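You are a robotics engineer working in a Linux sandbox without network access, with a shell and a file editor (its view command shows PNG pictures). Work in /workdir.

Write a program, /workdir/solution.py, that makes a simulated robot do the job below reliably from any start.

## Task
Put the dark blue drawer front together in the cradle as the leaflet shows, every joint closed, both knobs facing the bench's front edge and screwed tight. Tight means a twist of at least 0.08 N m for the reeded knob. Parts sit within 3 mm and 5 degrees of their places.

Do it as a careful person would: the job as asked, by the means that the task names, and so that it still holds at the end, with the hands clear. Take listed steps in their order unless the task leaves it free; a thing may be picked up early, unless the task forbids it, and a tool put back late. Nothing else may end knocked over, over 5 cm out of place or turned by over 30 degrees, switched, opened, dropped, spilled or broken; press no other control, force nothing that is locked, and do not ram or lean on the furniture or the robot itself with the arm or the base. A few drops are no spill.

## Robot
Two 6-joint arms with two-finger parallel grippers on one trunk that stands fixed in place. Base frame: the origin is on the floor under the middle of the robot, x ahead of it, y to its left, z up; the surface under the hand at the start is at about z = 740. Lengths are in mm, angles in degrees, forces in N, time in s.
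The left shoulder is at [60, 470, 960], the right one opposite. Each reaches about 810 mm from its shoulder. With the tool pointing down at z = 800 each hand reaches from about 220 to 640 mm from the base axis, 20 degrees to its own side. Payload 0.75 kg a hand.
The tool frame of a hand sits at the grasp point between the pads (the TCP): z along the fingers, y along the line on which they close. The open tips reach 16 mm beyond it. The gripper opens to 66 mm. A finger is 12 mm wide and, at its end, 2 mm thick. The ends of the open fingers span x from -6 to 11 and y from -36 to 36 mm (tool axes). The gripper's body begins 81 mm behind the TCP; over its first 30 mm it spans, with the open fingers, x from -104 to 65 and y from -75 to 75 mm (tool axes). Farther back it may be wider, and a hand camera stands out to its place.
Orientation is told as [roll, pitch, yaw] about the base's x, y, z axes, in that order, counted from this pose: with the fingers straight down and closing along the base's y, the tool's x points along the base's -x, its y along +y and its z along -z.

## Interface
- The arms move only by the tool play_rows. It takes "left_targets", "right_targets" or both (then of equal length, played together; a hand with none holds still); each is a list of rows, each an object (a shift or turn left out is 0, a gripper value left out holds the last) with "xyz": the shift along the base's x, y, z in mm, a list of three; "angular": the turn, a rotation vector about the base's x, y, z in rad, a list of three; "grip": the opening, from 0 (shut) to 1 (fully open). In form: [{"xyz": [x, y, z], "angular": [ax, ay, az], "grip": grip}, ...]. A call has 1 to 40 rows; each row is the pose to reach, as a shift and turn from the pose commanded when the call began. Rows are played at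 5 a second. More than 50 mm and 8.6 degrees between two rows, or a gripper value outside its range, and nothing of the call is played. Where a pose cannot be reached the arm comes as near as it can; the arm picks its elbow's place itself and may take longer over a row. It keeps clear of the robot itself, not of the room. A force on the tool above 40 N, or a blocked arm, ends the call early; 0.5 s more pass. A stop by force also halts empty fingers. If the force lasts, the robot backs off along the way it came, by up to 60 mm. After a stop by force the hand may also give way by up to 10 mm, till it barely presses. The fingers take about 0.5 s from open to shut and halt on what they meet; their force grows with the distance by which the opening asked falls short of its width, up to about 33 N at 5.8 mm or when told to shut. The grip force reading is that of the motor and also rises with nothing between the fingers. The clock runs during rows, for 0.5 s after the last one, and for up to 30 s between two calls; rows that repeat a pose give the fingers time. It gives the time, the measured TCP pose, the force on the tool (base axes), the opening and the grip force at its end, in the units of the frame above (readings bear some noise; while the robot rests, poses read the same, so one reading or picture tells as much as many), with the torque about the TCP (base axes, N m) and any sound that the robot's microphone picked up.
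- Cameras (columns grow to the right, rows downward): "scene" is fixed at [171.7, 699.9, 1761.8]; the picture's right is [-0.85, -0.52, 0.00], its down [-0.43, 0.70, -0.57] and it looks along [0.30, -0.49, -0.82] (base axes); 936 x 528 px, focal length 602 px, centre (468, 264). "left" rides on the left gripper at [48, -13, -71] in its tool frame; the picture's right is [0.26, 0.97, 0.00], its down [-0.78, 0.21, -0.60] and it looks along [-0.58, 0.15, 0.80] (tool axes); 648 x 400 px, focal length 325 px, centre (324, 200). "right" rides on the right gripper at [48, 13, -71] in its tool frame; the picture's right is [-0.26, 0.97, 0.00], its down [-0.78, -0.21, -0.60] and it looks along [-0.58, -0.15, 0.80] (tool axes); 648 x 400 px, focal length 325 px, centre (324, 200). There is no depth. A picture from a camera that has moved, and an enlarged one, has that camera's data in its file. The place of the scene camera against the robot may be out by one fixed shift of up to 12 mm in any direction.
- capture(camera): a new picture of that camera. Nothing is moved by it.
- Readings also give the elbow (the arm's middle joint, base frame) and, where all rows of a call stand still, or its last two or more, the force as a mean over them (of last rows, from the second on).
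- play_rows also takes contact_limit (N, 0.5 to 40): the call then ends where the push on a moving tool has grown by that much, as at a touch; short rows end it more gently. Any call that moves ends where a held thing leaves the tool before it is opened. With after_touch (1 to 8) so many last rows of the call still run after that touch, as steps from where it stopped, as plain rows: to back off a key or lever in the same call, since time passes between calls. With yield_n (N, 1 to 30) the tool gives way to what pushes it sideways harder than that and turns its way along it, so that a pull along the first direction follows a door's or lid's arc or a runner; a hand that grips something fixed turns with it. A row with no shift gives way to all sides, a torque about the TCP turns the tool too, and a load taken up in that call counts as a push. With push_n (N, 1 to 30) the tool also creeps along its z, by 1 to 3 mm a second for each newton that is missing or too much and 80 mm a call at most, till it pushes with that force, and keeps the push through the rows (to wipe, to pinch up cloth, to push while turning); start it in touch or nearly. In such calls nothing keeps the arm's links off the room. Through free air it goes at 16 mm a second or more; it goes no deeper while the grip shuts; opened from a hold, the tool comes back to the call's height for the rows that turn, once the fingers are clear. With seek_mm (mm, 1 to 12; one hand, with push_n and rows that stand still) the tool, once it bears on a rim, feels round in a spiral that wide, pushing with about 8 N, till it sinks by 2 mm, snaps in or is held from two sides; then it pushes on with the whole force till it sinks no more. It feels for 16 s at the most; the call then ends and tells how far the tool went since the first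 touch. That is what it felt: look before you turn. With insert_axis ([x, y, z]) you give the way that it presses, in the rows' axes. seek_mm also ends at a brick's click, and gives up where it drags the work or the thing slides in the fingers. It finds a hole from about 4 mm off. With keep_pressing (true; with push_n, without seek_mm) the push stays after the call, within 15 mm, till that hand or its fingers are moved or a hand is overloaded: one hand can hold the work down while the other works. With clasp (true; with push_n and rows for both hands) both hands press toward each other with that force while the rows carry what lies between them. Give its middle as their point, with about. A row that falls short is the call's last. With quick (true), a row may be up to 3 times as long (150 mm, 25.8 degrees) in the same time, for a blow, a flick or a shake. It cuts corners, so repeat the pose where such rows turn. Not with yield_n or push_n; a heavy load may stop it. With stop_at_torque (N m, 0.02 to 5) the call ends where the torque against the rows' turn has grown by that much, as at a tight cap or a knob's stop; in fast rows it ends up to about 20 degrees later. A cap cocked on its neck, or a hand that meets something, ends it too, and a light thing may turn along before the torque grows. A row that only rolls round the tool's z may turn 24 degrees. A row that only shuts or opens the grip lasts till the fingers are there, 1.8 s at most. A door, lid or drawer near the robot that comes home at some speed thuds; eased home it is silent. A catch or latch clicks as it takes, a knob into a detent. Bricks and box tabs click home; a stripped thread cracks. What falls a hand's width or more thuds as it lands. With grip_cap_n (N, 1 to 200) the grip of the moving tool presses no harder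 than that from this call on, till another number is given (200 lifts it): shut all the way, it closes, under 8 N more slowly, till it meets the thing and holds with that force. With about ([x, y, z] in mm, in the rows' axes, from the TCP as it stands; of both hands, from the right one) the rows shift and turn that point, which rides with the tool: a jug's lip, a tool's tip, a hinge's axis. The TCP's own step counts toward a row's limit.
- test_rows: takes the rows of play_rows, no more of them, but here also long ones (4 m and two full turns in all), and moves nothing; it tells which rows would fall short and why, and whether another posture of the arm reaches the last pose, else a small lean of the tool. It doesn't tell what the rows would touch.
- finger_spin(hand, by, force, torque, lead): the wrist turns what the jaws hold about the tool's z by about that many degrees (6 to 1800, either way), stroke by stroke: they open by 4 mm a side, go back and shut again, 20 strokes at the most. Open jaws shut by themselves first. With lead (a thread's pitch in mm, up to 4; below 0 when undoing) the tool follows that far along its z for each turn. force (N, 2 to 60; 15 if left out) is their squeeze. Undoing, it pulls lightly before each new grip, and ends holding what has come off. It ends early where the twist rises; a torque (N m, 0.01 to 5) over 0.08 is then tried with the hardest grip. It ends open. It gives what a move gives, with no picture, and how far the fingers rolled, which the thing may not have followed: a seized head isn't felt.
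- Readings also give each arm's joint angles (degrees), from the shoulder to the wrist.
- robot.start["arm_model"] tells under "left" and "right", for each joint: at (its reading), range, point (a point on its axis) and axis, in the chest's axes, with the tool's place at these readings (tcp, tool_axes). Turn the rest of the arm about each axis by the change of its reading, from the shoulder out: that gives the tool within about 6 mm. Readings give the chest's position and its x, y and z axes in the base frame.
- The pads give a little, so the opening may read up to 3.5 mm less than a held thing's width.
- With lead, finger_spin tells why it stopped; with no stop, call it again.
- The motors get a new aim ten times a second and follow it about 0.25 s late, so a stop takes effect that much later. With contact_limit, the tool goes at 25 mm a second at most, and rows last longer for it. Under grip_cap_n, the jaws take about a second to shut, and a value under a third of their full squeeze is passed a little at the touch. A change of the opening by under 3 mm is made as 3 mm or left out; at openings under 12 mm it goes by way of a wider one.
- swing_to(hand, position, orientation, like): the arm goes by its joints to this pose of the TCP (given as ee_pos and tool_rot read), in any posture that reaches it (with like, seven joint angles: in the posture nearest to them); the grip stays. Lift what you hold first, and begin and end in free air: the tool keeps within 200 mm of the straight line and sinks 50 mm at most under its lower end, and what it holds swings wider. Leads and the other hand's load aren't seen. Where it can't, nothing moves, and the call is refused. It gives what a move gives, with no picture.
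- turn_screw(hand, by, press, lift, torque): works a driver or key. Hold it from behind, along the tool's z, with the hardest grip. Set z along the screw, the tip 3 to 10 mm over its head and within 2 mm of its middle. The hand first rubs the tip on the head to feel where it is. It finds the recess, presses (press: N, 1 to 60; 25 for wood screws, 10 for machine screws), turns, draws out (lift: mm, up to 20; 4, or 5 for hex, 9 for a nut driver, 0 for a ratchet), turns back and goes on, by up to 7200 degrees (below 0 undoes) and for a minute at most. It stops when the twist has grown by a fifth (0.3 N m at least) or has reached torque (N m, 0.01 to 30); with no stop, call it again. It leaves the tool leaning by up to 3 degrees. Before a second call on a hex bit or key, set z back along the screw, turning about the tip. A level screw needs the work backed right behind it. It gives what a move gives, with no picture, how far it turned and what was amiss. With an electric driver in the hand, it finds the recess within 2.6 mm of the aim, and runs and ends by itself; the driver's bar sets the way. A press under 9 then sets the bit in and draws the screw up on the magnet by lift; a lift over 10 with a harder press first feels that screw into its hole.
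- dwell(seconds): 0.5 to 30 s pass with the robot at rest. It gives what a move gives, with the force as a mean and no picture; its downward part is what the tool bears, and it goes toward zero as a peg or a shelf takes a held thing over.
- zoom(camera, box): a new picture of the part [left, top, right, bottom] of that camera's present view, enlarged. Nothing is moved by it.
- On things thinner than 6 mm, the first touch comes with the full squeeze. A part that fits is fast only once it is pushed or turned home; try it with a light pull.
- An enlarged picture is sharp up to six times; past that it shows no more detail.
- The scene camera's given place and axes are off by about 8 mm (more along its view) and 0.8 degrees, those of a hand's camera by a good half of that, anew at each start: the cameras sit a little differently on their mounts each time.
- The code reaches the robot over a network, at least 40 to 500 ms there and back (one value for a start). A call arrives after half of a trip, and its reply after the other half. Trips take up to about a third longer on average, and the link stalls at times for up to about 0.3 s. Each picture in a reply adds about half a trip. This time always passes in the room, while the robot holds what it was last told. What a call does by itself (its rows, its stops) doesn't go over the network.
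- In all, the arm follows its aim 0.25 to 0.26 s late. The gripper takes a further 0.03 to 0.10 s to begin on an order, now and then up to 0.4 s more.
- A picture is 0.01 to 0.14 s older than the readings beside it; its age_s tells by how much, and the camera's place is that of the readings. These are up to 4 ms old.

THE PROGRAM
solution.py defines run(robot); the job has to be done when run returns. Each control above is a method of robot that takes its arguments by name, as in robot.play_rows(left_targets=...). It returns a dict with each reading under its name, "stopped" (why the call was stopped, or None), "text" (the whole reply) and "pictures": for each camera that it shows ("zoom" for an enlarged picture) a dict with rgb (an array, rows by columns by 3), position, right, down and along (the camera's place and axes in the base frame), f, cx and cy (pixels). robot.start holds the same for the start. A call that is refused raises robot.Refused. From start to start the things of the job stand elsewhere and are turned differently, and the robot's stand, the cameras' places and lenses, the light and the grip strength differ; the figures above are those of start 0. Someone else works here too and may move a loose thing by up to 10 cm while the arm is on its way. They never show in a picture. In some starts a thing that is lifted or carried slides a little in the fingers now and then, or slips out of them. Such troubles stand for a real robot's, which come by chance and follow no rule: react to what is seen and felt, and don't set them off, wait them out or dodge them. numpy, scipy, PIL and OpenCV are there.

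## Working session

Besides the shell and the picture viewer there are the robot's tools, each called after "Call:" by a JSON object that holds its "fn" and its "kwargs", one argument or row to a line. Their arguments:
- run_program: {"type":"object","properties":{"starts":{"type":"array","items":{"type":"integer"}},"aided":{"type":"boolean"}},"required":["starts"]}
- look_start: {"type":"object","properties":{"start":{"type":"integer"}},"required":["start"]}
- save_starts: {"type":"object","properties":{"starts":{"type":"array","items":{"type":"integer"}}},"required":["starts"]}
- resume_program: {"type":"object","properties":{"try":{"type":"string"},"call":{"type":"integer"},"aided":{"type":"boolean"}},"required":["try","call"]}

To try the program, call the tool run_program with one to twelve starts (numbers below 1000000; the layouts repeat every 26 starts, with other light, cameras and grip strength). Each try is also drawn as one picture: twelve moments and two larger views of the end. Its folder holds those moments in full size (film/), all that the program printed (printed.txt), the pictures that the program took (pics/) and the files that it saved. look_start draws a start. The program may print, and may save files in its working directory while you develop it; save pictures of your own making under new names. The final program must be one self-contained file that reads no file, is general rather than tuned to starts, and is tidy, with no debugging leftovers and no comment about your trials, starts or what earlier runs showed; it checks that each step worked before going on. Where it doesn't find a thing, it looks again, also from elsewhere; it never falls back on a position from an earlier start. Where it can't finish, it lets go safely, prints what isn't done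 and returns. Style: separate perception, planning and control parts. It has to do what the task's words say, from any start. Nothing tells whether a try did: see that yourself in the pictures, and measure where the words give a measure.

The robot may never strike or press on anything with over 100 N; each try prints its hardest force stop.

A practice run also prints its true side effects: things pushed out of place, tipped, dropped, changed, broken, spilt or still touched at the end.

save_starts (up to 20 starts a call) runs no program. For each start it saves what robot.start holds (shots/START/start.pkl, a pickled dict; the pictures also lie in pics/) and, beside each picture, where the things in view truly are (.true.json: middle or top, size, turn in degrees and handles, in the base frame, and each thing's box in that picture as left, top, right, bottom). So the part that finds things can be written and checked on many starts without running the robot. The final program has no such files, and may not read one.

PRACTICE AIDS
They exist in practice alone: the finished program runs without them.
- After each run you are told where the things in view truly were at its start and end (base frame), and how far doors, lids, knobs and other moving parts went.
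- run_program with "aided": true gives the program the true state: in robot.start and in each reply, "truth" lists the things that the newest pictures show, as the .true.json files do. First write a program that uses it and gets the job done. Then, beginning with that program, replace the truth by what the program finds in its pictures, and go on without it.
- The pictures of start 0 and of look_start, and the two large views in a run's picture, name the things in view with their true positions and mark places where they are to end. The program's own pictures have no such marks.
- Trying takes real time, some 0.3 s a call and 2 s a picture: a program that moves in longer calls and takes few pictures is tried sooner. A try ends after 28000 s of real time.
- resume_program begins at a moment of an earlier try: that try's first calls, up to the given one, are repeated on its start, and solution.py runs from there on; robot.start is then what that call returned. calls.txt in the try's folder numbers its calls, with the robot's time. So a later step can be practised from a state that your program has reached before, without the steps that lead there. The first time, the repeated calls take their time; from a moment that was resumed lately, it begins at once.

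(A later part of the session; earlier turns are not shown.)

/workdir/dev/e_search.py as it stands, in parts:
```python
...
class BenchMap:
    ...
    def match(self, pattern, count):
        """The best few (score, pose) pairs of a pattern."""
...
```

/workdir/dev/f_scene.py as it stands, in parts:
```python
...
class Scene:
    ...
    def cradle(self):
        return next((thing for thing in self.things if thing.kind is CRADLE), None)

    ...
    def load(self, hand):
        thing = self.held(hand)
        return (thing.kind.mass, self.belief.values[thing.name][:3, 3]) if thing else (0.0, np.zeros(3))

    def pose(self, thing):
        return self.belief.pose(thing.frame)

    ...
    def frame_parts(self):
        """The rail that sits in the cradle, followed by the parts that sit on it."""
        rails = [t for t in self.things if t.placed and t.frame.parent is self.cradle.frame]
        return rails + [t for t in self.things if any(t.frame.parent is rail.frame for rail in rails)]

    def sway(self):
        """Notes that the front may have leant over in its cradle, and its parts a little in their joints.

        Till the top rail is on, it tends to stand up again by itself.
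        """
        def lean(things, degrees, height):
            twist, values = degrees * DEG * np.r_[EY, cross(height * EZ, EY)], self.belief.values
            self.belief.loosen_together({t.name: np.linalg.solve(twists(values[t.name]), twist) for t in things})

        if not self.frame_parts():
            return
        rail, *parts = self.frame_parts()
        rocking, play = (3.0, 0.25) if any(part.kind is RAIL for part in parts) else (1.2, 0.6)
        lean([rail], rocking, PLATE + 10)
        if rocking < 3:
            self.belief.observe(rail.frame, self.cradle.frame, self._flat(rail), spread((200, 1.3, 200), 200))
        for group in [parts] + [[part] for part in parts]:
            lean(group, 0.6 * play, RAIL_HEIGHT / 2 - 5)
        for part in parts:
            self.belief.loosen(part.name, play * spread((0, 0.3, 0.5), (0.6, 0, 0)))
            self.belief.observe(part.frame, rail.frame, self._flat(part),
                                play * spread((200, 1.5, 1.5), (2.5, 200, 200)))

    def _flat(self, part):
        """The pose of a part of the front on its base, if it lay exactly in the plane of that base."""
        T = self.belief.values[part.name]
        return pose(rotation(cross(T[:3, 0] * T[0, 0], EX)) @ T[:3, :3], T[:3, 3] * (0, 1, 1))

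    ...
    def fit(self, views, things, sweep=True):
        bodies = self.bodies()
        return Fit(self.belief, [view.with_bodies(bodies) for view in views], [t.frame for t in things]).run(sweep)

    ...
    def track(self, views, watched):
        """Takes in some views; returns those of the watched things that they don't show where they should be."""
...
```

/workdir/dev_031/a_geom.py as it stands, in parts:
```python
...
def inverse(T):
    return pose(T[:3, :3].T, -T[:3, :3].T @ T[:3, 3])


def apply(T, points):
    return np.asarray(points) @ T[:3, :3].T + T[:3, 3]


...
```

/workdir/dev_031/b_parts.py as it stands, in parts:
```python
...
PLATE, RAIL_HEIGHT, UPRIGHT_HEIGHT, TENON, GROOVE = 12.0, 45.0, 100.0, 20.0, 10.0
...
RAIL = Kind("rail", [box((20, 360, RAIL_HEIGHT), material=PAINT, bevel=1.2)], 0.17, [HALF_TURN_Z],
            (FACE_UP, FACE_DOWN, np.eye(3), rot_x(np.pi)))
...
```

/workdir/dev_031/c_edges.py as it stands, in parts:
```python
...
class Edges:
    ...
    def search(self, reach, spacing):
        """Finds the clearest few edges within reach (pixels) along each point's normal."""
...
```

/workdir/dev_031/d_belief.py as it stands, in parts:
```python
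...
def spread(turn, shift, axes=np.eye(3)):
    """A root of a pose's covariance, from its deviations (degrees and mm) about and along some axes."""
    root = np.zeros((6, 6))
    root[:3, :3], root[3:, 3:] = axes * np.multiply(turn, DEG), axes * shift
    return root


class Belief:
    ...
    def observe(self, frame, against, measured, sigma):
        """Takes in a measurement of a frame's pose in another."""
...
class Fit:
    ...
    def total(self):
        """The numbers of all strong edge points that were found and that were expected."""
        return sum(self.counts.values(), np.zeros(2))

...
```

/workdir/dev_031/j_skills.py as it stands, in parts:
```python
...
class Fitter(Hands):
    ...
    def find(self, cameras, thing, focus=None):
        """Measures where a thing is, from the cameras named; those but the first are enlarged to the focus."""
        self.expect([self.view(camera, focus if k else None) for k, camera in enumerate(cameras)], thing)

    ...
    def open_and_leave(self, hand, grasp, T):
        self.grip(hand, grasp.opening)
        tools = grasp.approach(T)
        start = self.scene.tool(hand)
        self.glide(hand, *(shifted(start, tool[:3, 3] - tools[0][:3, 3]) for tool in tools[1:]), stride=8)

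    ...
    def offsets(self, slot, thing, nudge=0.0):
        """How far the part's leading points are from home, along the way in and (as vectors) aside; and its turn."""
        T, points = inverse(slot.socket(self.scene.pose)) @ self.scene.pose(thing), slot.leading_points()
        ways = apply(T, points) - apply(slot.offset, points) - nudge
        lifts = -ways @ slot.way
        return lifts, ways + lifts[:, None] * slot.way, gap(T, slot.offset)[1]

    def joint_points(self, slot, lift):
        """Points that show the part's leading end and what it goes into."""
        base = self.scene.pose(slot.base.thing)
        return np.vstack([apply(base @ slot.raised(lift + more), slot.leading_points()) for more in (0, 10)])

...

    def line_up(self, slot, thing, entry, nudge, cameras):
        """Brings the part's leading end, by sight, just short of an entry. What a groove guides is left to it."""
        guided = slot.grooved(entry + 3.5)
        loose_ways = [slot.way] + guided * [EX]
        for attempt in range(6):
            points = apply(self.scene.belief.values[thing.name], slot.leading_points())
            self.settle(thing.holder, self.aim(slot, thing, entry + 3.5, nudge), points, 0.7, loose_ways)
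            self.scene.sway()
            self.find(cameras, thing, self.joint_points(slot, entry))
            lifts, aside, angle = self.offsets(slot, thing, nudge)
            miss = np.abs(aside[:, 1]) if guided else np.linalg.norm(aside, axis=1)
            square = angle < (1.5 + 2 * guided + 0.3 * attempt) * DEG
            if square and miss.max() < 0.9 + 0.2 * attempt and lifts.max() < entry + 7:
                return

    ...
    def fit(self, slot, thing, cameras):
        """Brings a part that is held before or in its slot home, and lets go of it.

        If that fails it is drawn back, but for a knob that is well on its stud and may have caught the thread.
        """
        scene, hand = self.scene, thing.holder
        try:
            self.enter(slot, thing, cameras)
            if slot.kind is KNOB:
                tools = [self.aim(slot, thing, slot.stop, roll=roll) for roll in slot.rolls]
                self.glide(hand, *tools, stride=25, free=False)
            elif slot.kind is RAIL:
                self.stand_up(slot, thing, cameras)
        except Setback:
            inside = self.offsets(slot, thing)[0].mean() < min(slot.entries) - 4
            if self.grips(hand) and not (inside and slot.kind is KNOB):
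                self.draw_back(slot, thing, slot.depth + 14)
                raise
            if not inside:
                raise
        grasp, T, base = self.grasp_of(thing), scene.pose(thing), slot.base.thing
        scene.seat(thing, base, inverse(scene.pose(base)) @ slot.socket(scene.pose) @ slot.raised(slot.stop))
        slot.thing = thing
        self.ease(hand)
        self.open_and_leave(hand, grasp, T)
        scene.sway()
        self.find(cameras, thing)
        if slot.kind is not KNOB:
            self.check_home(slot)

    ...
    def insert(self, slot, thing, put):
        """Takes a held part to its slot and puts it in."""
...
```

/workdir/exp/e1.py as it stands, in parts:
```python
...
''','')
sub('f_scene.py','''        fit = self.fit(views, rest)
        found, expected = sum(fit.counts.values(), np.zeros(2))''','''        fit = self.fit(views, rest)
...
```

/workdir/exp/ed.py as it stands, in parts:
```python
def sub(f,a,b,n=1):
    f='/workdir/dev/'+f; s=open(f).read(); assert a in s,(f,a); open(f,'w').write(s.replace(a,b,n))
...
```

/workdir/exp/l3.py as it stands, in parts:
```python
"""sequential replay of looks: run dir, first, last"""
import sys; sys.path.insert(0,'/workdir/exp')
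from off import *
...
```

```bash
cd /workdir && python3 - <<'EOF'
import sys; sys.path.insert(0,'/workdir/exp')
from ed import *
sub('f_scene.py','''    def sway(self):''','''    def sway(self, touched=True):''')
sub('f_scene.py','''        Till the top rail is on, it tends to stand up again by itself.
''','''        Till the top rail is on, it stands up again by itself when it isn't touched.
''')
sub('f_scene.py','''        rocking, play = (3.0, 0.25) if any(part.kind is RAIL for part in parts) else (1.2, 0.6)
        lean([rail], rocking, PLATE + 10)
        if rocking < 3:
            self.belief.observe(rail.frame, self.cradle.frame, self._flat(rail), spread((200, 1.3, 200), 200))
''','''        closed = any(part.kind is RAIL for part in parts)
        play = 0.25 if closed else 0.6
        lean([rail], 1.2 if touched and not closed else 3.0, PLATE + 10)
        if not closed:
            self.belief.observe(rail.frame, self.cradle.frame, self._flat(rail),
                                spread((200, 1.3 if touched else 0.35, 200), 200))
''')
sub('j_skills.py','''    def line_up(self''','''    def look_at_joint(self, slot, thing, entry, cameras):
        self.scene.sway(touched=self.offsets(slot, thing)[0].min() < slot.depth + 1)
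        self.find(cameras, thing, self.joint_points(slot, entry))

    def line_up(self''')
sub('j_skills.py','''            self.scene.sway()
            self.find(cameras, thing, self.joint_points(slot, entry))
            lifts, aside''','''            self.look_at_joint(slot, thing, entry, cameras)
            lifts, aside''')
sub('j_skills.py','''            self.scene.sway()
            self.find(cameras, thing, self.joint_points(slot, entry))
            lift = ''','''            self.look_at_joint(slot, thing, entry, cameras)
            lift = ''')
sub('j_skills.py','''        self.open_and_leave(hand, grasp, T)
        scene.sway()
''','''        self.open_and_leave(hand, grasp, T)
        scene.sway(touched=False)
''')
EOF
grep -n "sway" dev/*.py
cat > exp/l4.py <<'EOF'
"""first looks at a stile or muntin joint: support and the mouth's place with the loose and the tight lean prior"""
import sys; sys.path.insert(0,'/workdir/exp')
from off import *
import re
def lean(S): return np.degrees(np.arcsin(S.belief.values[S.frame_parts()[0].name][0,2]))
for d in sorted(sum((glob.glob(f'/workdir/runs/{p}') for p in sys.argv[1:]),[])):
    want=False; prev=None
    for l in open(d+'/log.txt'):
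        if re.search(r'INSERT (\w+ stile|muntin)',l): want=True
        m=re.match(r'\[(\d+) \d+\]     lift',l)
        if want and m:
            want=False; f=d+'/look%04d.pkl'%int(m[1]); out=[]
            for tight in (0,1):
                S,V,W=load(f)
                if tight: S.sway(False)
                S.track(V,W); fit=S.fit(V,S.things,False); r=S.frame_parts()[0]
                y=apply(inverse(S.pose(r)),S.pose(W[0])[:3,3])[1]
                mouth=apply(inverse(S.pose(W[0]))@S.pose(r),(0,y,22.5)); x=S.belief.values[r.name][0,3]
                out.append('lean %5.1f x %4.1f mouth %5.1f %s rail %s'%(lean(S),x,mouth[0],fit.total(),fit.counts[r.frame]))
            print(f[14:-4],' | '.join(out),flush=True)
EOF
(python3 exp/l4.py '032_start1[56]*' '029_start98' '029_start85' > /tmp/o1.txt 2>&1 & python3 exp/l4.py '032_start17*' '030_start12[45]' > /tmp/o2.txt 2>&1; wait); cat /tmp/o1.txt /tmp/o2.txt
```

```text
dev/f_scene.py:129:    def sway(self, touched=True):
dev/j_skills.py:130:        self.scene.sway(touched=self.offsets(slot, thing)[0].min() < slot.depth + 1)
dev/j_skills.py:215:            scene.sway()
dev/j_skills.py:243:        scene.sway(touched=False)
dev/j_skills.py:286:        scene.sway()
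dev/j_skills.py:356:        scene.sway()
dev/j_skills.py:367:        scene.sway()
dev/j_skills.py:384:        self.scene.sway()
dev/k_job.py:110:        scene.sway()
029_start85/look0086 lean  -2.1 x -0.5 mouth   1.3 [223. 238.] rail [53. 55.] | lean  -0.3 x -1.8 mouth   2.0 [225. 238.] rail [55. 55.]
029_start85/look0154 lean   1.6 x -1.2 mouth  -0.2 [311. 361.] rail [44. 46.] | lean   0.6 x -1.3 mouth  -0.4 [312. 356.] rail [43. 43.]
029_start85/look0193 lean  -1.1 x -0.2 mouth  -0.5 [321. 343.] rail [63. 67.] | lean   0.4 x -1.4 mouth  -0.9 [313. 345.] rail [58. 68.]
029_start98/look0092 lean  -2.6 x -0.1 mouth   1.2 [280. 315.] rail [17. 17.] | lean  -0.8 x  0.2 mouth   0.6 [266. 316.] rail [18. 18.]
032_start156/look0092 lean  -1.7 x  0.1 mouth  -0.7 [388. 417.] rail [47. 50.] | lean  -0.9 x -0.0 mouth  -0.8 [389. 417.] rail [48. 50.]
032_start156/look0150 lean  -1.4 x  0.4 mouth  -0.4 [322. 332.] rail [34. 34.] | lean  -0.8 x  0.5 mouth  -0.1 [324. 333.] rail [34. 34.]
032_start156/look0190 lean  -2.2 x  0.2 mouth   3.1 [265. 312.] rail [42. 75.] | lean  -0.4 x  0.5 mouth   3.7 [282. 312.] rail [60. 75.]
032_start158/look0109 lean   1.4 x -0.7 mouth  -1.8 [251. 306.] rail [15. 16.] | lean   0.5 x -0.8 mouth  -1.6 [266. 305.] rail [13. 14.]
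032_start158/look0197 lean   0.6 x -0.4 mouth   0.8 [335. 378.] rail [54. 56.] | lean   0.3 x -0.4 mouth   0.7 [335. 378.] rail [54. 56.]
032_start158/look0239 lean   1.0 x -0.0 mouth  -0.1 [303. 332.] rail [61. 79.] | lean   0.7 x -0.1 mouth  -0.2 [307. 332.] rail [65. 79.]
032_start161/look0094 lean   1.0 x -0.0 mouth  -2.4 [326. 354.] rail [43. 45.] | lean   0.3 x  0.1 mouth  -2.3 [328. 353.] rail [44. 44.]
032_start161/look0151 lean  -1.8 x -0.1 mouth   0.5 [315. 344.] rail [52. 53.] | lean  -0.5 x  0.2 mouth   1.4 [317. 346.] rail [52. 53.]
032_start161/look0201 lean  -1.3 x  0.1 mouth   0.5 [293. 329.] rail [61. 79.] | lean  -0.0 x  0.3 mouth   1.3 [293. 328.] rail [61. 79.]
032_start162/look0083 lean   1.1 x -0.9 mouth   0.3 [252. 284.] rail [ 1. 10.] | lean   0.8 x -1.0 mouth   0.5 [248. 286.] rail [ 3. 13.]
032_start162/look0138 lean   2.3 x -0.5 mouth   1.5 [259. 279.] rail [42. 43.] | lean   0.9 x -0.7 mouth   1.2 [267. 281.] rail [42. 42.]
032_start162/look0200 lean   1.1 x -0.4 mouth   0.5 [294. 302.] rail [53. 54.] | lean   0.5 x -0.5 mouth   0.3 [292. 302.] rail [53. 54.]
032_start164/look0104 lean   2.1 x  0.3 mouth   0.4 [267. 298.] rail [39. 41.] | lean   0.4 x  0.5 mouth   0.8 [266. 297.] rail [38. 40.]
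032_start164/look0160 lean  -0.1 x -0.3 mouth   1.2 [368. 384.] rail [39. 41.] | lean  -0.1 x -0.3 mouth   1.2 [379. 394.] rail [39. 41.]
032_start164/look0207 lean   0.2 x  0.1 mouth   0.4 [205. 219.] rail [18. 18.] | lean   0.3 x  0.1 mouth   0.4 [205. 219.] rail [18. 18.]
032_start166/look0127 lean  -0.1 x  0.5 mouth   0.4 [240. 256.] rail [43. 43.] | lean  -0.0 x  0.5 mouth   0.3 [240. 256.] rail [43. 43.]
032_start166/look0214 lean  -0.4 x  0.8 mouth   0.9 [354. 377.] rail [33. 33.] | lean  -0.2 x  0.8 mouth   1.0 [352. 372.] rail [33. 33.]
032_start166/look0256 lean  -0.2 x  0.8 mouth   1.3 [278. 285.] rail [ 97. 100.] | lean   0.1 x  0.8 mouth   1.1 [281. 288.] rail [100. 101.]
032_start169/look0084 lean  -0.4 x -0.3 mouth   2.1 [258. 277.] rail [32. 32.] | lean  -0.2 x -0.3 mouth   2.0 [255. 276.] rail [32. 32.]
032_start169/look0143 lean  -0.2 x  0.2 mouth   0.2 [289. 309.] rail [39. 39.] | lean  -0.2 x  0.2 mouth   0.2 [289. 309.] rail [39. 39.]
032_start169/look0198 lean  -0.7 x  0.4 mouth  -0.9 [311. 321.] rail [81. 84.] | lean  -0.5 x  0.4 mouth  -0.8 [311. 321.] rail [81. 84.]
030_start124/look0096 lean   1.0 x  0.7 mouth   1.2 [177. 187.] rail [42. 42.] | lean  -0.2 x  0.4 mouth   1.7 [169. 179.] rail [34. 34.]
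030_start124/look0200 lean   6.1 x  1.6 mouth  -0.0 [218. 275.] rail [18. 31.] | lean  -0.9 x  0.2 mouth  -3.7 [244. 263.] rail [21. 21.]
030_start124/look0323 lean  -0.9 x -0.2 mouth  -5.6 [285. 320.] rail [72. 80.] | lean  -0.1 x  0.3 mouth  -4.8 [288. 321.] rail [74. 80.]
030_start125/look0080 lean  -2.3 x  0.5 mouth   2.0 [169. 202.] rail [26. 27.] | lean  -0.3 x  0.6 mouth   1.0 [171. 202.] rail [27. 27.]
030_start125/look0194 lean  -2.5 x  1.1 mouth   2.6 [262. 284.] rail [42. 42.] | lean  -1.6 x  1.0 mouth   2.4 [259. 283.] rail [43. 43.]
030_start125/look0292 lean  -2.3 x  1.1 mouth   2.5 [312. 327.] rail [31. 34.] | lean  -1.1 x  1.3 mouth   3.1 [313. 327.] rail [32. 34.]
030_start125/look0328 lean  -2.4 x  0.9 mouth  -3.1 [275. 316.] rail [41. 75.] | lean  -0.8 x  1.2 mouth  -2.4 [271. 309.] rail [42. 75.]
032_start171/look0066 lean  -1.3 x  0.2 mouth  -0.0 [377. 402.] rail [40. 44.] | lean  -0.6 x  0.0 mouth  -0.1 [378. 402.] rail [41. 44.]
032_start171/look0124 lean  -2.5 x  0.4 mouth  -1.2 [299. 335.] rail [49. 52.] | lean  -0.8 x  0.7 mouth  -0.4 [299. 335.] rail [50. 51.]
032_start171/look0232 lean  -1.7 x  0.4 mouth  -3.2 [269. 286.] rail [32. 43.] | lean  -0.6 x  0.6 mouth  -2.9 [266. 284.] rail [31. 44.]
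032_start173/look0078 lean  -1.8 x -0.1 mouth  -2.6 [293. 313.] rail [52. 54.] | lean  -0.9 x -0.3 mouth  -2.8 [291. 308.] rail [48. 48.]
032_start173/look0122 lean  -0.2 x  0.4 mouth   0.7 [274. 298.] rail [1. 2.] | lean   0.0 x  0.4 mouth   0.8 [274. 298.] rail [1. 2.]
032_start173/look0155 lean  -1.1 x  0.1 mouth  -0.9 [229. 253.] rail [21. 35.] | lean  -0.4 x  0.2 mouth  -0.4 [228. 250.] rail [23. 37.]
032_start174/look0063 lean  -0.9 x -0.4 mouth   0.2 [321. 350.] rail [46. 46.] | lean  -0.5 x -0.3 mouth   0.1 [323. 350.] rail [46. 46.]
032_start174/look0122 lean  -0.6 x  0.0 mouth   1.5 [348. 360.] rail [40. 40.] | lean  -0.4 x  0.0 mouth   1.6 [348. 360.] rail [40. 40.]
032_start174/look0189 lean  -1.5 x -0.1 mouth  -0.3 [308. 328.] rail [66. 75.] | lean  -0.4 x  0.1 mouth   0.1 [313. 329.] rail [73. 75.]
032_start176/look0104 lean  -2.6 x  0.8 mouth  -2.7 [282. 300.] rail [20. 20.] | lean  -0.8 x  0.9 mouth  -3.2 [274. 299.] rail [21. 21.]
032_start176/look0199 lean  -1.8 x  1.0 mouth   0.7 [321. 351.] rail [45. 48.] | lean  -1.1 x  1.1 mouth   0.9 [322. 351.] rail [44. 48.]
032_start176/look0244 lean  -1.7 x  1.0 mouth  -2.0 [314. 322.] rail [71. 73.] | lean  -0.8 x  1.1 mouth  -1.6 [310. 322.] rail [69. 73.]
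032_start179/look0096 lean   1.7 x  0.4 mouth   0.7 [220. 263.] rail [23. 23.] | lean   0.3 x  0.4 mouth   1.1 [231. 263.] rail [21. 21.]
```

```bash
cd /workdir && ls && cat b.sh && wc -l dev/*.py solution.py && ls runs | tail -15
```

```text
b.sh
br.sh
dev
dev_018
dev_019
dev_020
dev_022
dev_026
dev_028
dev_029
dev_030
dev_031
exp
lg.sh
mont.py
pics
reg.sh
runs
shots
solution.py
start0
#!/bin/bash
cat "$@" > /workdir/solution.py
   265 dev/a_geom.py
   128 dev/b_parts.py
   183 dev/c_edges.py
   303 dev/d_belief.py
   188 dev/e_search.py
   513 dev/f_scene.py
   682 dev/g_plan.py
   160 dev/h_drive.py
   243 dev/i_hands.py
   419 dev/j_skills.py
   203 dev/k_job.py
   187 dev/y_debug.py
     8 dev/z_run.py
  3456 solution.py
  6938 total
031_start146
031_start148
031_start152
032_start156
032_start158
032_start161
032_start162
032_start164
032_start166
032_start169
032_start171
032_start173
032_start174
032_start176
032_start179
```

```bash
cd /workdir && cat dev/f_scene.py
```

```text
# ======================================================================================
# Perception: the scene as it is known
# ======================================================================================


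class Thing:
    """A thing of the job. It lies loose, is held by a hand, or is placed in the cradle."""

    def __init__(self, name, family, kind):
        self.name, self.family, self.kind, self.frame = name, family, kind, Frame(name)
        self.holder, self.grasp, self.placed = None, None, False
        self.grooves, self.identified = {}, family in ("cradle", "knob")


class Scene:
    """The things, the arms' true postures and the cameras' true places."""

    NUMBERS = {"rail": 2, "panel": 2, "upright": 3, "cradle": 1, "knob": 2}
    SCENE_CAMERA = spread(0.8, (10, 10, 16))
    PROOF = {"rail": 0.65, "panel": 0.65, "upright": 0.65, "cradle": 0.65, "knob": 0.52}

    def __init__(self, start):
        self.belief, self.things, self.fallen = Belief(), [], set()
        self.names, self.balances = itertools.count(), {}
        self.tools, self.opening, self.q = {}, {}, {}
        for hand in SIDE:
            self.belief.put(hand, np.zeros(13), ToolFrame.ERRORS)
            self.belief.put(hand + " play", np.zeros(6), ToolFrame.PLAY)
            self.belief.put(hand + " camera", nominal_mount(hand), spread(0.4, (2.8, 2.8, 4.5)))
            self.tools[hand] = ToolFrame(hand, hand + " play", joint_angles(hand, tool_reading(start, hand)), 0)
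        self.belief.put("scene camera", camera_reading(start["pictures"]["scene"]), self.SCENE_CAMERA)

    def read(self, q, opening):
        """Takes in the arms' readings."""
        self.opening = dict(opening)
        for hand, tool in self.tools.items():
            travel = np.abs(q[hand] - tool.q)
            if travel.max() > 0.2 * DEG:
                self.belief.fade(tool.play, np.exp(-travel / (8 * DEG) - travel.max()), ToolFrame.PLAY)
                self.belief.loosen(hand, 0.02 * np.sqrt(min(travel.max(), 1)) * ToolFrame.ERRORS)
            tool.q, tool.torques = q[hand], Posture(hand, q[hand]).weight_torques(*self.load(hand))

    @property
    def cradle(self):
        return next((thing for thing in self.things if thing.kind is CRADLE), None)

    def held(self, hand):
        return next((thing for thing in self.things if thing.holder == hand), None)

    def load(self, hand):
        thing = self.held(hand)
        return (thing.kind.mass, self.belief.values[thing.name][:3, 3]) if thing else (0.0, np.zeros(3))

    def pose(self, thing):
        return self.belief.pose(thing.frame)

    def tool(self, hand):
        return self.belief.pose(self.tools[hand])

    def camera(self, name):
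        return Frame(name + " camera", self.tools.get(name))

    def readings_for(self, hand, tool):
        """The joint readings at which the tool truly has this pose; None if it is out of reach."""
        q = joint_angles(hand, shifted(tool, -self.belief.values[hand][10:]))
        if q is None:
            return None
        return q - self.tools[hand].slack(self.belief.values, Posture(hand, q).weight_torques(*self.load(hand)))

    def loose(self, family=None):
        return [t for t in self.things if not (t.placed or t.holder) and family in (None, t.family)]

    def missing(self):
        return [family for family, number in self.NUMBERS.items()
                if sum(thing.family == family for thing in self.things) < number]

    def add(self, family, kind, T, sigma):
        thing = Thing(f"{family} {next(self.names)}", family, kind)
        self.belief.put(thing.name, T, sigma)
        self.things.append(thing)
        return thing

    def remove(self, thing):
        """Forgets a thing, and whatever sits on it."""
        for child in [t for t in self.things if t.frame.parent is thing.frame]:
            self.remove(child)
        if thing.holder or thing.placed:
            self.fallen.add(thing.family)
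        self.things.remove(thing)
        self.belief.drop(thing.name)

    def turn(self, thing, by):
        """Gives a held thing other axes, in which it looks the same."""
        self.belief.turn(thing.name, by)
        thing.grasp = thing.grasp.turned(inverse(by))

    def attach(self, thing, parent, T, sigma):
        thing.frame.parent = parent
        self.belief.put(thing.name, T, sigma)

    def hold(self, hand, thing, grasp):
        """Notes that a hand has shut on a thing, which squares it and centres it between the pads."""
        T = self.belief.relative(thing.frame, self.tools[hand])[0]
        closing, spot = T[:3, :3] @ grasp.tool[:3, 1], apply(T, grasp.tool[:3, 3])
        if thing.kind is KNOB or grasp.swivels:
            closing, spot = unit(EY - T[1, 0] * T[:3, 0]), apply(T, grasp.tool[0, 3] * EX)
        square = rotation(cross(closing, EY))
        T = pose(square @ T[:3, :3], square @ (T[:3, 3] - spot) + spot * (1, 0, 1))
        thing.holder, thing.grasp, thing.placed = hand, grasp, False
        self.attach(thing, self.tools[hand], T, spread((1.2, 1.5, 1.2), (1.5, 0.8, 1.5), T[:3, :3].T))

    def let_go(self, thing):
        """Notes that a thing now rests on the bench."""
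        thing.holder = thing.grasp = None
        self.attach(thing, None, self.pose(thing), spread(1, 1.2))

    def seat(self, thing, base, offset):
        """Notes that a thing now sits in its joint on another, though perhaps not quite home."""
        thing.holder, thing.grasp, thing.placed = None, None, True
        self.attach(thing, base.frame, offset, spread(0.6, (0.5, 0.7, 2.5)))

    def frame_parts(self):
        """The rail that sits in the cradle, followed by the parts that sit on it."""
        rails = [t for t in self.things if t.placed and t.frame.parent is self.cradle.frame]
        return rails + [t for t in self.things if any(t.frame.parent is rail.frame for rail in rails)]

    def sway(self, touched=True):
        """Notes that the front may have leant over in its cradle, and its parts a little in their joints.

        Till the top rail is on, it stands up again by itself when it isn't touched.
        """
        def lean(things, degrees, height):
            twist, values = degrees * DEG * np.r_[EY, cross(height * EZ, EY)], self.belief.values
            self.belief.loosen_together({t.name: np.linalg.solve(twists(values[t.name]), twist) for t in things})

        if not self.frame_parts():
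            return
        rail, *parts = self.frame_parts()
        closed = any(part.kind is RAIL for part in parts)
        play = 0.25 if closed else 0.6
        lean([rail], 1.2 if touched and not closed else 3.0, PLATE + 10)
        if not closed:
            self.belief.observe(rail.frame, self.cradle.frame, self._flat(rail),
                                spread((200, 1.3 if touched else 0.35, 200), 200))
        for group in [parts] + [[part] for part in parts]:
            lean(group, 0.6 * play, RAIL_HEIGHT / 2 - 5)
        for part in parts:
            self.belief.loosen(part.name, play * spread((0, 0.3, 0.5), (0.6, 0, 0)))
            self.belief.observe(part.frame, rail.frame, self._flat(part),
                                play * spread((200, 1.5, 1.5), (2.5, 200, 200)))

    def _flat(self, part):
        """The pose of a part of the front on its base, if it lay exactly in the plane of that base."""
        T = self.belief.values[part.name]
        return pose(rotation(cross(T[:3, 0] * T[0, 0], EX)) @ T[:3, :3], T[:3, 3] * (0, 1, 1))

    def _doubt_lean(self, views):
        """Takes a front that seems to lean to stand upright after all, if some views bear that out better."""
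        parts, leaning = self.frame_parts(), self.belief.state()
        if parts and abs(self.belief.values[parts[0].name][0, 2]) > 2.5 * DEG:
            found = self.fit(views, self.things).total()[0]
            self.belief.values.update({part.name: self._flat(part) for part in parts})
            if self.fit(views, self.things).total()[0] <= 1.03 * found:
                self.belief.restore(leaning)

    # Views

    def robot_bodies(self, tools):
        bodies = []
        for hand, tool in tools.items():
            posture = Posture(hand, tool.q)
            bodies += [(Fixed(pose(None, side * self.opening[hand] / 2 * EY), tool), shape)
                       for side, shape in FINGERS.items()]
            bodies += [(tool, HAND_BODY), (Fixed(posture.fore_frame), FOREARM_BODY),
                       (Fixed(posture.upper_frame), UPPER_ARM_BODY)]
        return bodies + [(None, ROBOT_BASE), (None, BENCH_TOP)]

    def view(self, camera, raw, zoomed=False, lasting=False):
        """A view of a new picture. A lasting one stays valid when the arms have moved on."""
        picture = Picture(raw, self.balances.get(camera) if zoomed else None)
        self.balances[camera] = picture.balance
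        tools = self.tools
        if lasting:
            tools = {hand: ToolFrame(hand, tool.play, tool.q, tool.torques) for hand, tool in tools.items()}
            if camera in tools:
                tools[camera].play = f"past play {next(self.names)}"
                self.belief.put(tools[camera].play, np.zeros(6), ToolFrame.PLAY)
        return View(picture, Frame(camera + " camera", tools.get(camera)), self.robot_bodies(tools))

    def forget_views(self):
        for name in [name for name in self.belief.values if name.startswith("past play")]:
            self.belief.drop(name)

    def bodies(self):
        return [(thing.frame, thing.kind.shape) for thing in self.things]

    def fit(self, views, things, sweep=True):
        bodies = self.bodies()
        return Fit(self.belief, [view.with_bodies(bodies) for view in views], [t.frame for t in things]).run(sweep)

    def place_camera(self, hand, view):
        """Finds where a hand's camera truly sits, from the fingers that it sees."""
        fingers = [frame for frame, shape in view.bodies
                   if shape in FINGERS.values() and frame.parent is view.camera.parent]
        name = hand + " camera"
        for scale in (1.0, 0.3):
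            self.belief.put(name, self.belief.values[name], scale * spread(0.4, (2.8, 2.8, 4.5)))
            fit = Fit(self.belief, [view], fingers, 12).run()
            fit.accept()
        self.belief.loosen(name, spread(0.1, 0.3))
        return min(fit.support(finger)[0] for finger in fingers) > 0.5

    def track(self, views, watched):
        """Takes in some views; returns those of the watched things that they don't show where they should be."""
        self._doubt_lean(views)
        rest = [thing for thing in self.things if thing not in watched]
        fit = self.fit(views, rest)
        found, expected = fit.total()
        if found >= 0.5 * expected:
            fit.accept()
            for thing in [thing for thing in self.loose() if thing in rest]:
                share, count = fit.support(thing.frame)
                if share < 0.25 and 20 < count < found and not self._follow(views, thing):
                    self.remove(thing)
        return [thing for thing in watched if not self._follow(views, thing)]

    def _follow(self, views, thing):
        """Finds a thing again that may have slid a little, slid by more, or been turned."""
        before, usual = self.belief.state(), None
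        best = (0.35 if thing.holder else 0.5, None)
        for start, size, handicap, enough in list(self._guesses(thing)):
            if best[0] > enough:
                break
            self.belief.values[thing.name] = before[0][thing.name] @ start
            self.belief.loosen(thing.name, self._slide_doubt(thing, size))
            fit = self.fit(views, [thing])
            found, expected = fit.counts[thing.frame]
            usual = expected if usual is None else usual
            score = found / max(expected, usual, 1) - handicap * (1 + 30 / (found + 10))
            score -= np.clip(0.003 * (fit.surprise() - 20), 0, 0.12)
            if usual <= 8:
                score = bool(thing.holder or thing.placed) - handicap
            if score > best[0]:
                fit.accept()
                best = (score, self.belief.state())
            self.belief.restore(before)
        self.belief.restore(best[1] or before)
        return bool(best[1])

    def _guesses(self, thing):
        """Where a thing may be: a move in its axes, a doubt, a handicap, and the score that makes it needless."""
        yield np.eye(4), 0.4, 0, 1
        yield np.eye(4), 5, 0.045, 0.93
        if thing.kind is PANEL and not thing.identified and (not thing.holder or thing.grasp.swivels):
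            yield pose(rot_x(np.pi / 2)), 5, 0.06, 0.91
        if thing.kind is KNOB and thing in self.loose():
            T = self.pose(thing)
            yield from ((inverse(T) @ there, 4, 0.07, 0.78) for there in tumbled(KNOB, T))
            return
        pivots = [pose(R) for R in (rot_z(np.pi / 2), np.eye(3), rot_x(np.pi / 2))]
        if thing.holder:
            pivots = [inverse(self.belief.values[thing.name])] + pivots[:thing.grasp.swivels]
        for angle, pivot in itertools.product((15, -15, 30, -30, 45, -45)[:6 if thing.holder else 2], pivots):
            yield pivot @ pose(rot_y(angle * DEG)) @ inverse(pivot), 5, 0.15, 0.6

    def _slide_doubt(self, thing, size):
        if not thing.holder:
            rolls = thing.kind is KNOB and not thing.placed
            turn, shift = ((0.2, 0.2, 2), (1, 1, 0.2)) if rolls else ((0.4, 0.4, 1), 1)
            return size * spread(turn, shift, self.pose(thing)[:3, :3].T)
        axes = self.belief.values[thing.name][:3, :3].T
        root = spread((0.3 * size, size, 0.3 * size), (size, 0.2 * size, size), axes)
        rocks = thing.kind is KNOB
        return np.c_[root, spread(size * np.array([2 * thing.grasp.swivels, rocks, rocks]), 0)]

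    # Telling parts apart

    @staticmethod
    def narrow_face(thing, side):
        """A narrow long face of a rail or upright: its normal and a grid of points across and along it."""
        normal, along = (side * EZ, 130 * EY) if thing.family == "rail" else (side * EY, 40 * EZ)
        return normal, 22.5 * normal + np.arange(-8, 9)[:, None, None] * EX + np.linspace(-1, 1, 15)[:, None] * along

    def read_grooves(self, view, thing):
        """Notes for each narrow face that the view shows well whether it has the dark stripe of a groove."""
        T, camera = self.pose(thing), self.belief.pose(view.camera)
        placed = [(self.belief.pose(frame), shape) for frame, shape in self.bodies() + view.bodies]
        for side in (-1, 1):
            normal, points = self.narrow_face(thing, side)
            pixels, depth = view.picture.pixels(camera, apply(T, points))
            lips = pixels[[0, -1]].reshape(-1, 2)
            met = first_hits(camera[:3, 3], view.picture.rays(camera, lips), placed)[0]
            shown = ((np.abs(met - depth[[0, -1]].ravel()) < 2) & view.picture.shows(lips, 2)).reshape(2, -1).all(0)
            sight = apply(inverse(T), camera[:3, 3]) - points[8]
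            shown &= np.abs(sight[:, 0]) < 1.6 * sight @ normal
            shown &= np.linalg.norm(pixels[0] - pixels[-1], axis=1) > 11
            if shown.sum() >= 4:
                profile = view.picture.read(pixels[:, shown])[..., 0].mean(1)
                dip = min(profile[k] / min(profile[1:k].max(), profile[k + 1:-1].max()) for k in range(4, 13))
                thing.grooves.setdefault(side, []).append(dip)

    def grooved(self, thing, side):
        """Whether a narrow face has a groove; None if that isn't known."""
        dip = np.median(thing.grooves.get(side, [0.6]))
        return None if 0.5 < dip < 0.7 else bool(dip < 0.6)

    def identify(self):
        """Settles each rail's and upright's kind and which way round it lies; returns the faces still to be seen."""
        unseen = []
        for thing in self.loose("rail") + self.loose("upright"):
            faces = {side: self.grooved(thing, side) for side in (-1, 1)}
            kinds = [t.kind for t in self.things if t.family == "upright" and t is not thing and t.identified]
            one_groove = thing.family == "rail" or MUNTIN in kinds or False in faces.values()
            if thing.identified:
                continue
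            if thing.family == "upright" and (all(faces.values()) or kinds.count(STILE) == 2):
                thing.kind, thing.identified = MUNTIN, True
            elif one_groove and faces[-1] != faces[1]:
                thing.kind, thing.identified = RAIL if thing.family == "rail" else STILE, True
                if faces[-1] or faces[1] is False:
                    self.belief.turn(thing.name, HALF_TURN_X)
            else:
                unseen += [(thing, side) for side in (-1, 1) if faces[side] is None or faces[-1] is faces[1] is False]
                continue
            return self.identify()
        return unseen

    # Finding things

    def bench_map(self, views):
        sights = []
        for view in views:
            camera = self.belief.pose(view.camera)
            placed = [(self.belief.pose(frame), shape) for frame, shape in view.bodies + self.bodies()
                      if shape is not BENCH_TOP and shape is not CRADLE.shape]
            sights.append((view.picture, camera, silhouette(view.picture, camera, placed)))
        return BenchMap(sights)

    def relax(self, share):
        """Forgets a share of what is known of the cameras and of where things are."""
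        for hand in SIDE:
            self.belief.loosen(hand, share * ToolFrame.ERRORS)
        self.belief.loosen("scene camera", share * self.SCENE_CAMERA)
        for thing in self.things:
            if thing.frame.parent is None:
                self.belief.loosen(thing.name, share * self._rest_doubt(thing.family, self.pose(thing), 5, 12))

    def align(self, view):
        """Corrects a camera's pose by the things known so far; False if it belies them, None if it shows too little."""
        fit = self.fit([view], self.things)
        found, expected = fit.total()
        if found < max(0.65 * expected, 25):
            return None if expected < 40 else False
        fit.accept()
        self.relax(0.1)
        return True

    def survey(self, views):
        """Finds what is missing; returns the views that agree. In an empty scene each camera leads till all do."""
        if self.things:
            self._doubt_lean(views)
            return self._take_in(views, "scene")
        start, results = self.belief.state(), []
        for lead in ("scene", *SIDE):
            self.things = []
            self.belief.restore(start)
            tied = self._take_in(views if lead == "scene" else views[::-1], lead)
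            totals = [self.fit([view], self.things, False).total() for view in views]
            agreement = min((found / expected for found, expected in totals if expected > 120), default=0)
            results.append((agreement - 0.03 * len(self.missing()), tied, self.things, self.belief.state()))
            if agreement > 0.85:
                break
        _, tied, self.things, state = max(results, key=lambda result: result[0])
        self.belief.restore(state)
        return tied

    def _take_in(self, views, lead):
        """Takes in each view once known things tie it to the others, or else on trust, the lead camera's first."""
        tied, rest = [], sorted(views, key=lambda view: view.camera.name != lead + " camera")
        while rest:
            verdicts = {view: self.align(view) for view in rest}
            blank = [view for view in rest if verdicts[view] is None]
            fresh = [view for view in rest if verdicts[view]] or blank[:1 if self.missing() else None]
            if not fresh:
                break
            tied, rest = tied + fresh, [view for view in rest if view not in fresh]
            self._refit(tied)
            self.discover(tied if self.things else fresh)
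        self._refit(tied)
        if self.missing():
            self.discover(tied, thorough=True)
            self._refit(tied)
        self._review(tied)
        return tied

    def start_over(self):
        """Forgets the loose things, an empty cradle, and what they have taught about the cameras."""
        for thing in self.loose():
            self.remove(thing)
        if self.things == [self.cradle]:
            self.remove(self.cradle)
        self.relax(1.0)

    def _review(self, views):
        """Seeks anew each part that the views bear out poorly; it stays as it was unless it then fits better."""
        fit = self.fit(views, self.things, False)
        for thing in [thing for thing in self.things if thing.kind is not CRADLE and not thing.holder]:
            share, count = fit.support(thing.frame)
            enough = 0.4 if thing.placed else self.PROOF[thing.family] + 0.25
            if thing in self.things and count > 10 and share < enough:
                things, state = list(self.things), self.belief.state()
                self.remove(thing)
                self._refit(views)
                self.discover(views, thorough=thing.placed or thing.family in self.fallen)
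                again = self._refit(views)
                shares = [again.support(t.frame)[0] for t in self.loose(thing.family) if t not in things]
                if max(shares, default=0) < share + 0.05:
                    self.things = things
                    self.belief.restore(state)

    def _refit(self, views):
        """Fits everything anew to some views, and forgets the loose things that they don't bear out."""
        self.relax(0.5 * bool(self.things))
        fit = self.fit(views, self.things, False)
        wide = Fit(self.belief, fit.views, fit.wanted).reach_out().run(False)
        fit = max(fit, wide, key=lambda fit: fit.total()[0])
        fit.accept()
        for thing in self.loose():
            share, count = fit.support(thing.frame)
            belied = share < self.PROOF[thing.family] + 0.05 and count > 8
            if belied or not self._on_bench(thing.kind, self.pose(thing)):
                self.remove(thing)
        return fit

    def discover(self, views, thorough=False):
        """Looks for all missing things in some views, the large ones first; if thorough, also for tumbled ones."""
        for family in self.missing():
            while family in self.missing():
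                best = (self.PROOF[family], None)
                for kind, T, slant in self._candidates(self.bench_map(views), family, thorough):
                    for turn in (0, np.pi / 2) if kind is PANEL else (0,):
                        tried = self._try(views, family, kind, T @ pose(rot_x(turn)), slant)
                        best = max(best, tried, key=lambda result: result[0])
                    if best[0] > 0.93:
                        break
                if best[1] is None:
                    break
                self._adopt(views[0].camera, family, *best[1:])

    def _candidates(self, bench, family, thorough):
        """Kinds and poses that a missing thing may have, the likeliest first, each with the doubt of its slant."""
        matches = sorted(((score, pattern.kind, T) for pattern in PATTERNS[family]
                          for score, T in bench.match(pattern, 3) if score > pattern.least),
                         key=lambda match: -match[0])
        yield from ((kind, T, 0) for _, kind, T in matches)
        for slant in [1] * (family == "knob" and family in self.fallen) + [5] * (thorough and family != "cradle"):
            yield from ((kind, there, slant) for _, kind, T in matches[:3] for there in tumbled(kind, T))

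    @staticmethod
    def _rest_doubt(family, T, turn, shift, slant=0):
        tilt, up = np.maximum({"panel": (5, 6), "cradle": (0.02, 0.05)}.get(family, (0.5, 0.5)), slant)
        return spread((tilt, tilt, turn), (shift, shift, up), T[:3, :3].T)

    def _try(self, views, family, kind, T, slant):
        """How well a thing fits the views when it lies about like this: a score, its kind, pose and doubt."""
        before = self.belief.state()
        self.belief.cov *= 0.02
        turn = 10 if kind is KNOB else 2.5 + slant / 2
        thing = self.add(family, kind, T, self._rest_doubt(family, T, turn, 3.5 + slant / 3, slant))
        fit = self.fit(views, [thing]).run(False)
        fit.accept()
        share, count = fit.support(thing.frame)
        T, doubt = self.pose(thing), np.linalg.cholesky(self.belief.doubt(thing.frame))
        self.things.remove(thing)
        self.belief.restore(before)
        score = share * count / (count + 2) - 0.03 * np.sqrt(slant)
        possible = self._on_bench(kind, T) and (kind is CRADLE or not self._occupied(kind, T))
        return score * possible, kind, T, doubt

    def _adopt(self, camera, family, kind, T, doubt):
        """Takes in a new thing, whose pose is known as that camera sees it."""
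        thing = self.add(family, kind, T, self._rest_doubt(family, T, 15, 80))
        thing.placed = kind is CRADLE
        self.belief.observe(thing.frame, camera, inverse(self.belief.pose(camera)) @ T,
                            np.c_[2 * doubt, spread((3, 3, 0), (0, 0, 30), T[:3, :3].T)])
        self._lay_flat(thing)

    @staticmethod
    def _on_bench(kind, T):
        return apply(T, kind.probes)[:, 0].mean() > BENCH_FRONT - 3

    def _occupied(self, kind, T):
        """Whether a part at this pose would have its core in another one, or reach well into the cradle."""
        def inside(points, thing, blocks, depth):
            points = apply(inverse(self.pose(thing)) @ T, points)
            return any((np.abs(points - centre) < half - depth).all(1).any() for centre, half in blocks)

        core = (kind.probes + kind.blocks[0][0]) / 2
        return any(inside(kind.probes, thing, CRADLE.blocks, 5) if thing.kind is CRADLE
                   else inside(core, thing, thing.kind.blocks[:1], 0) for thing in self.things)

    def _lay_flat(self, thing):
        """Takes a part that lies nearly flat on the bench to lie exactly so."""
        T = self.pose(thing)
        up = np.round(T[2, :3])
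        if T[2, :3] @ up > np.cos(1.5 * DEG) and np.abs(up).sum() == 1:
            flat = pose(rotation(cross(T[:3, :3] @ up, EZ)) @ T[:3, :3], T[:3, 3])
            height = apply(flat, thing.kind.probes)[:, 2].min() - BENCH_Z
            if abs(height) < 2.5:
                self.belief.observe(thing.frame, None, shifted(flat, -height * EZ),
                                    spread((0.2, 0.2, 40), (50, 50, 0.3), T[:3, :3].T))
```

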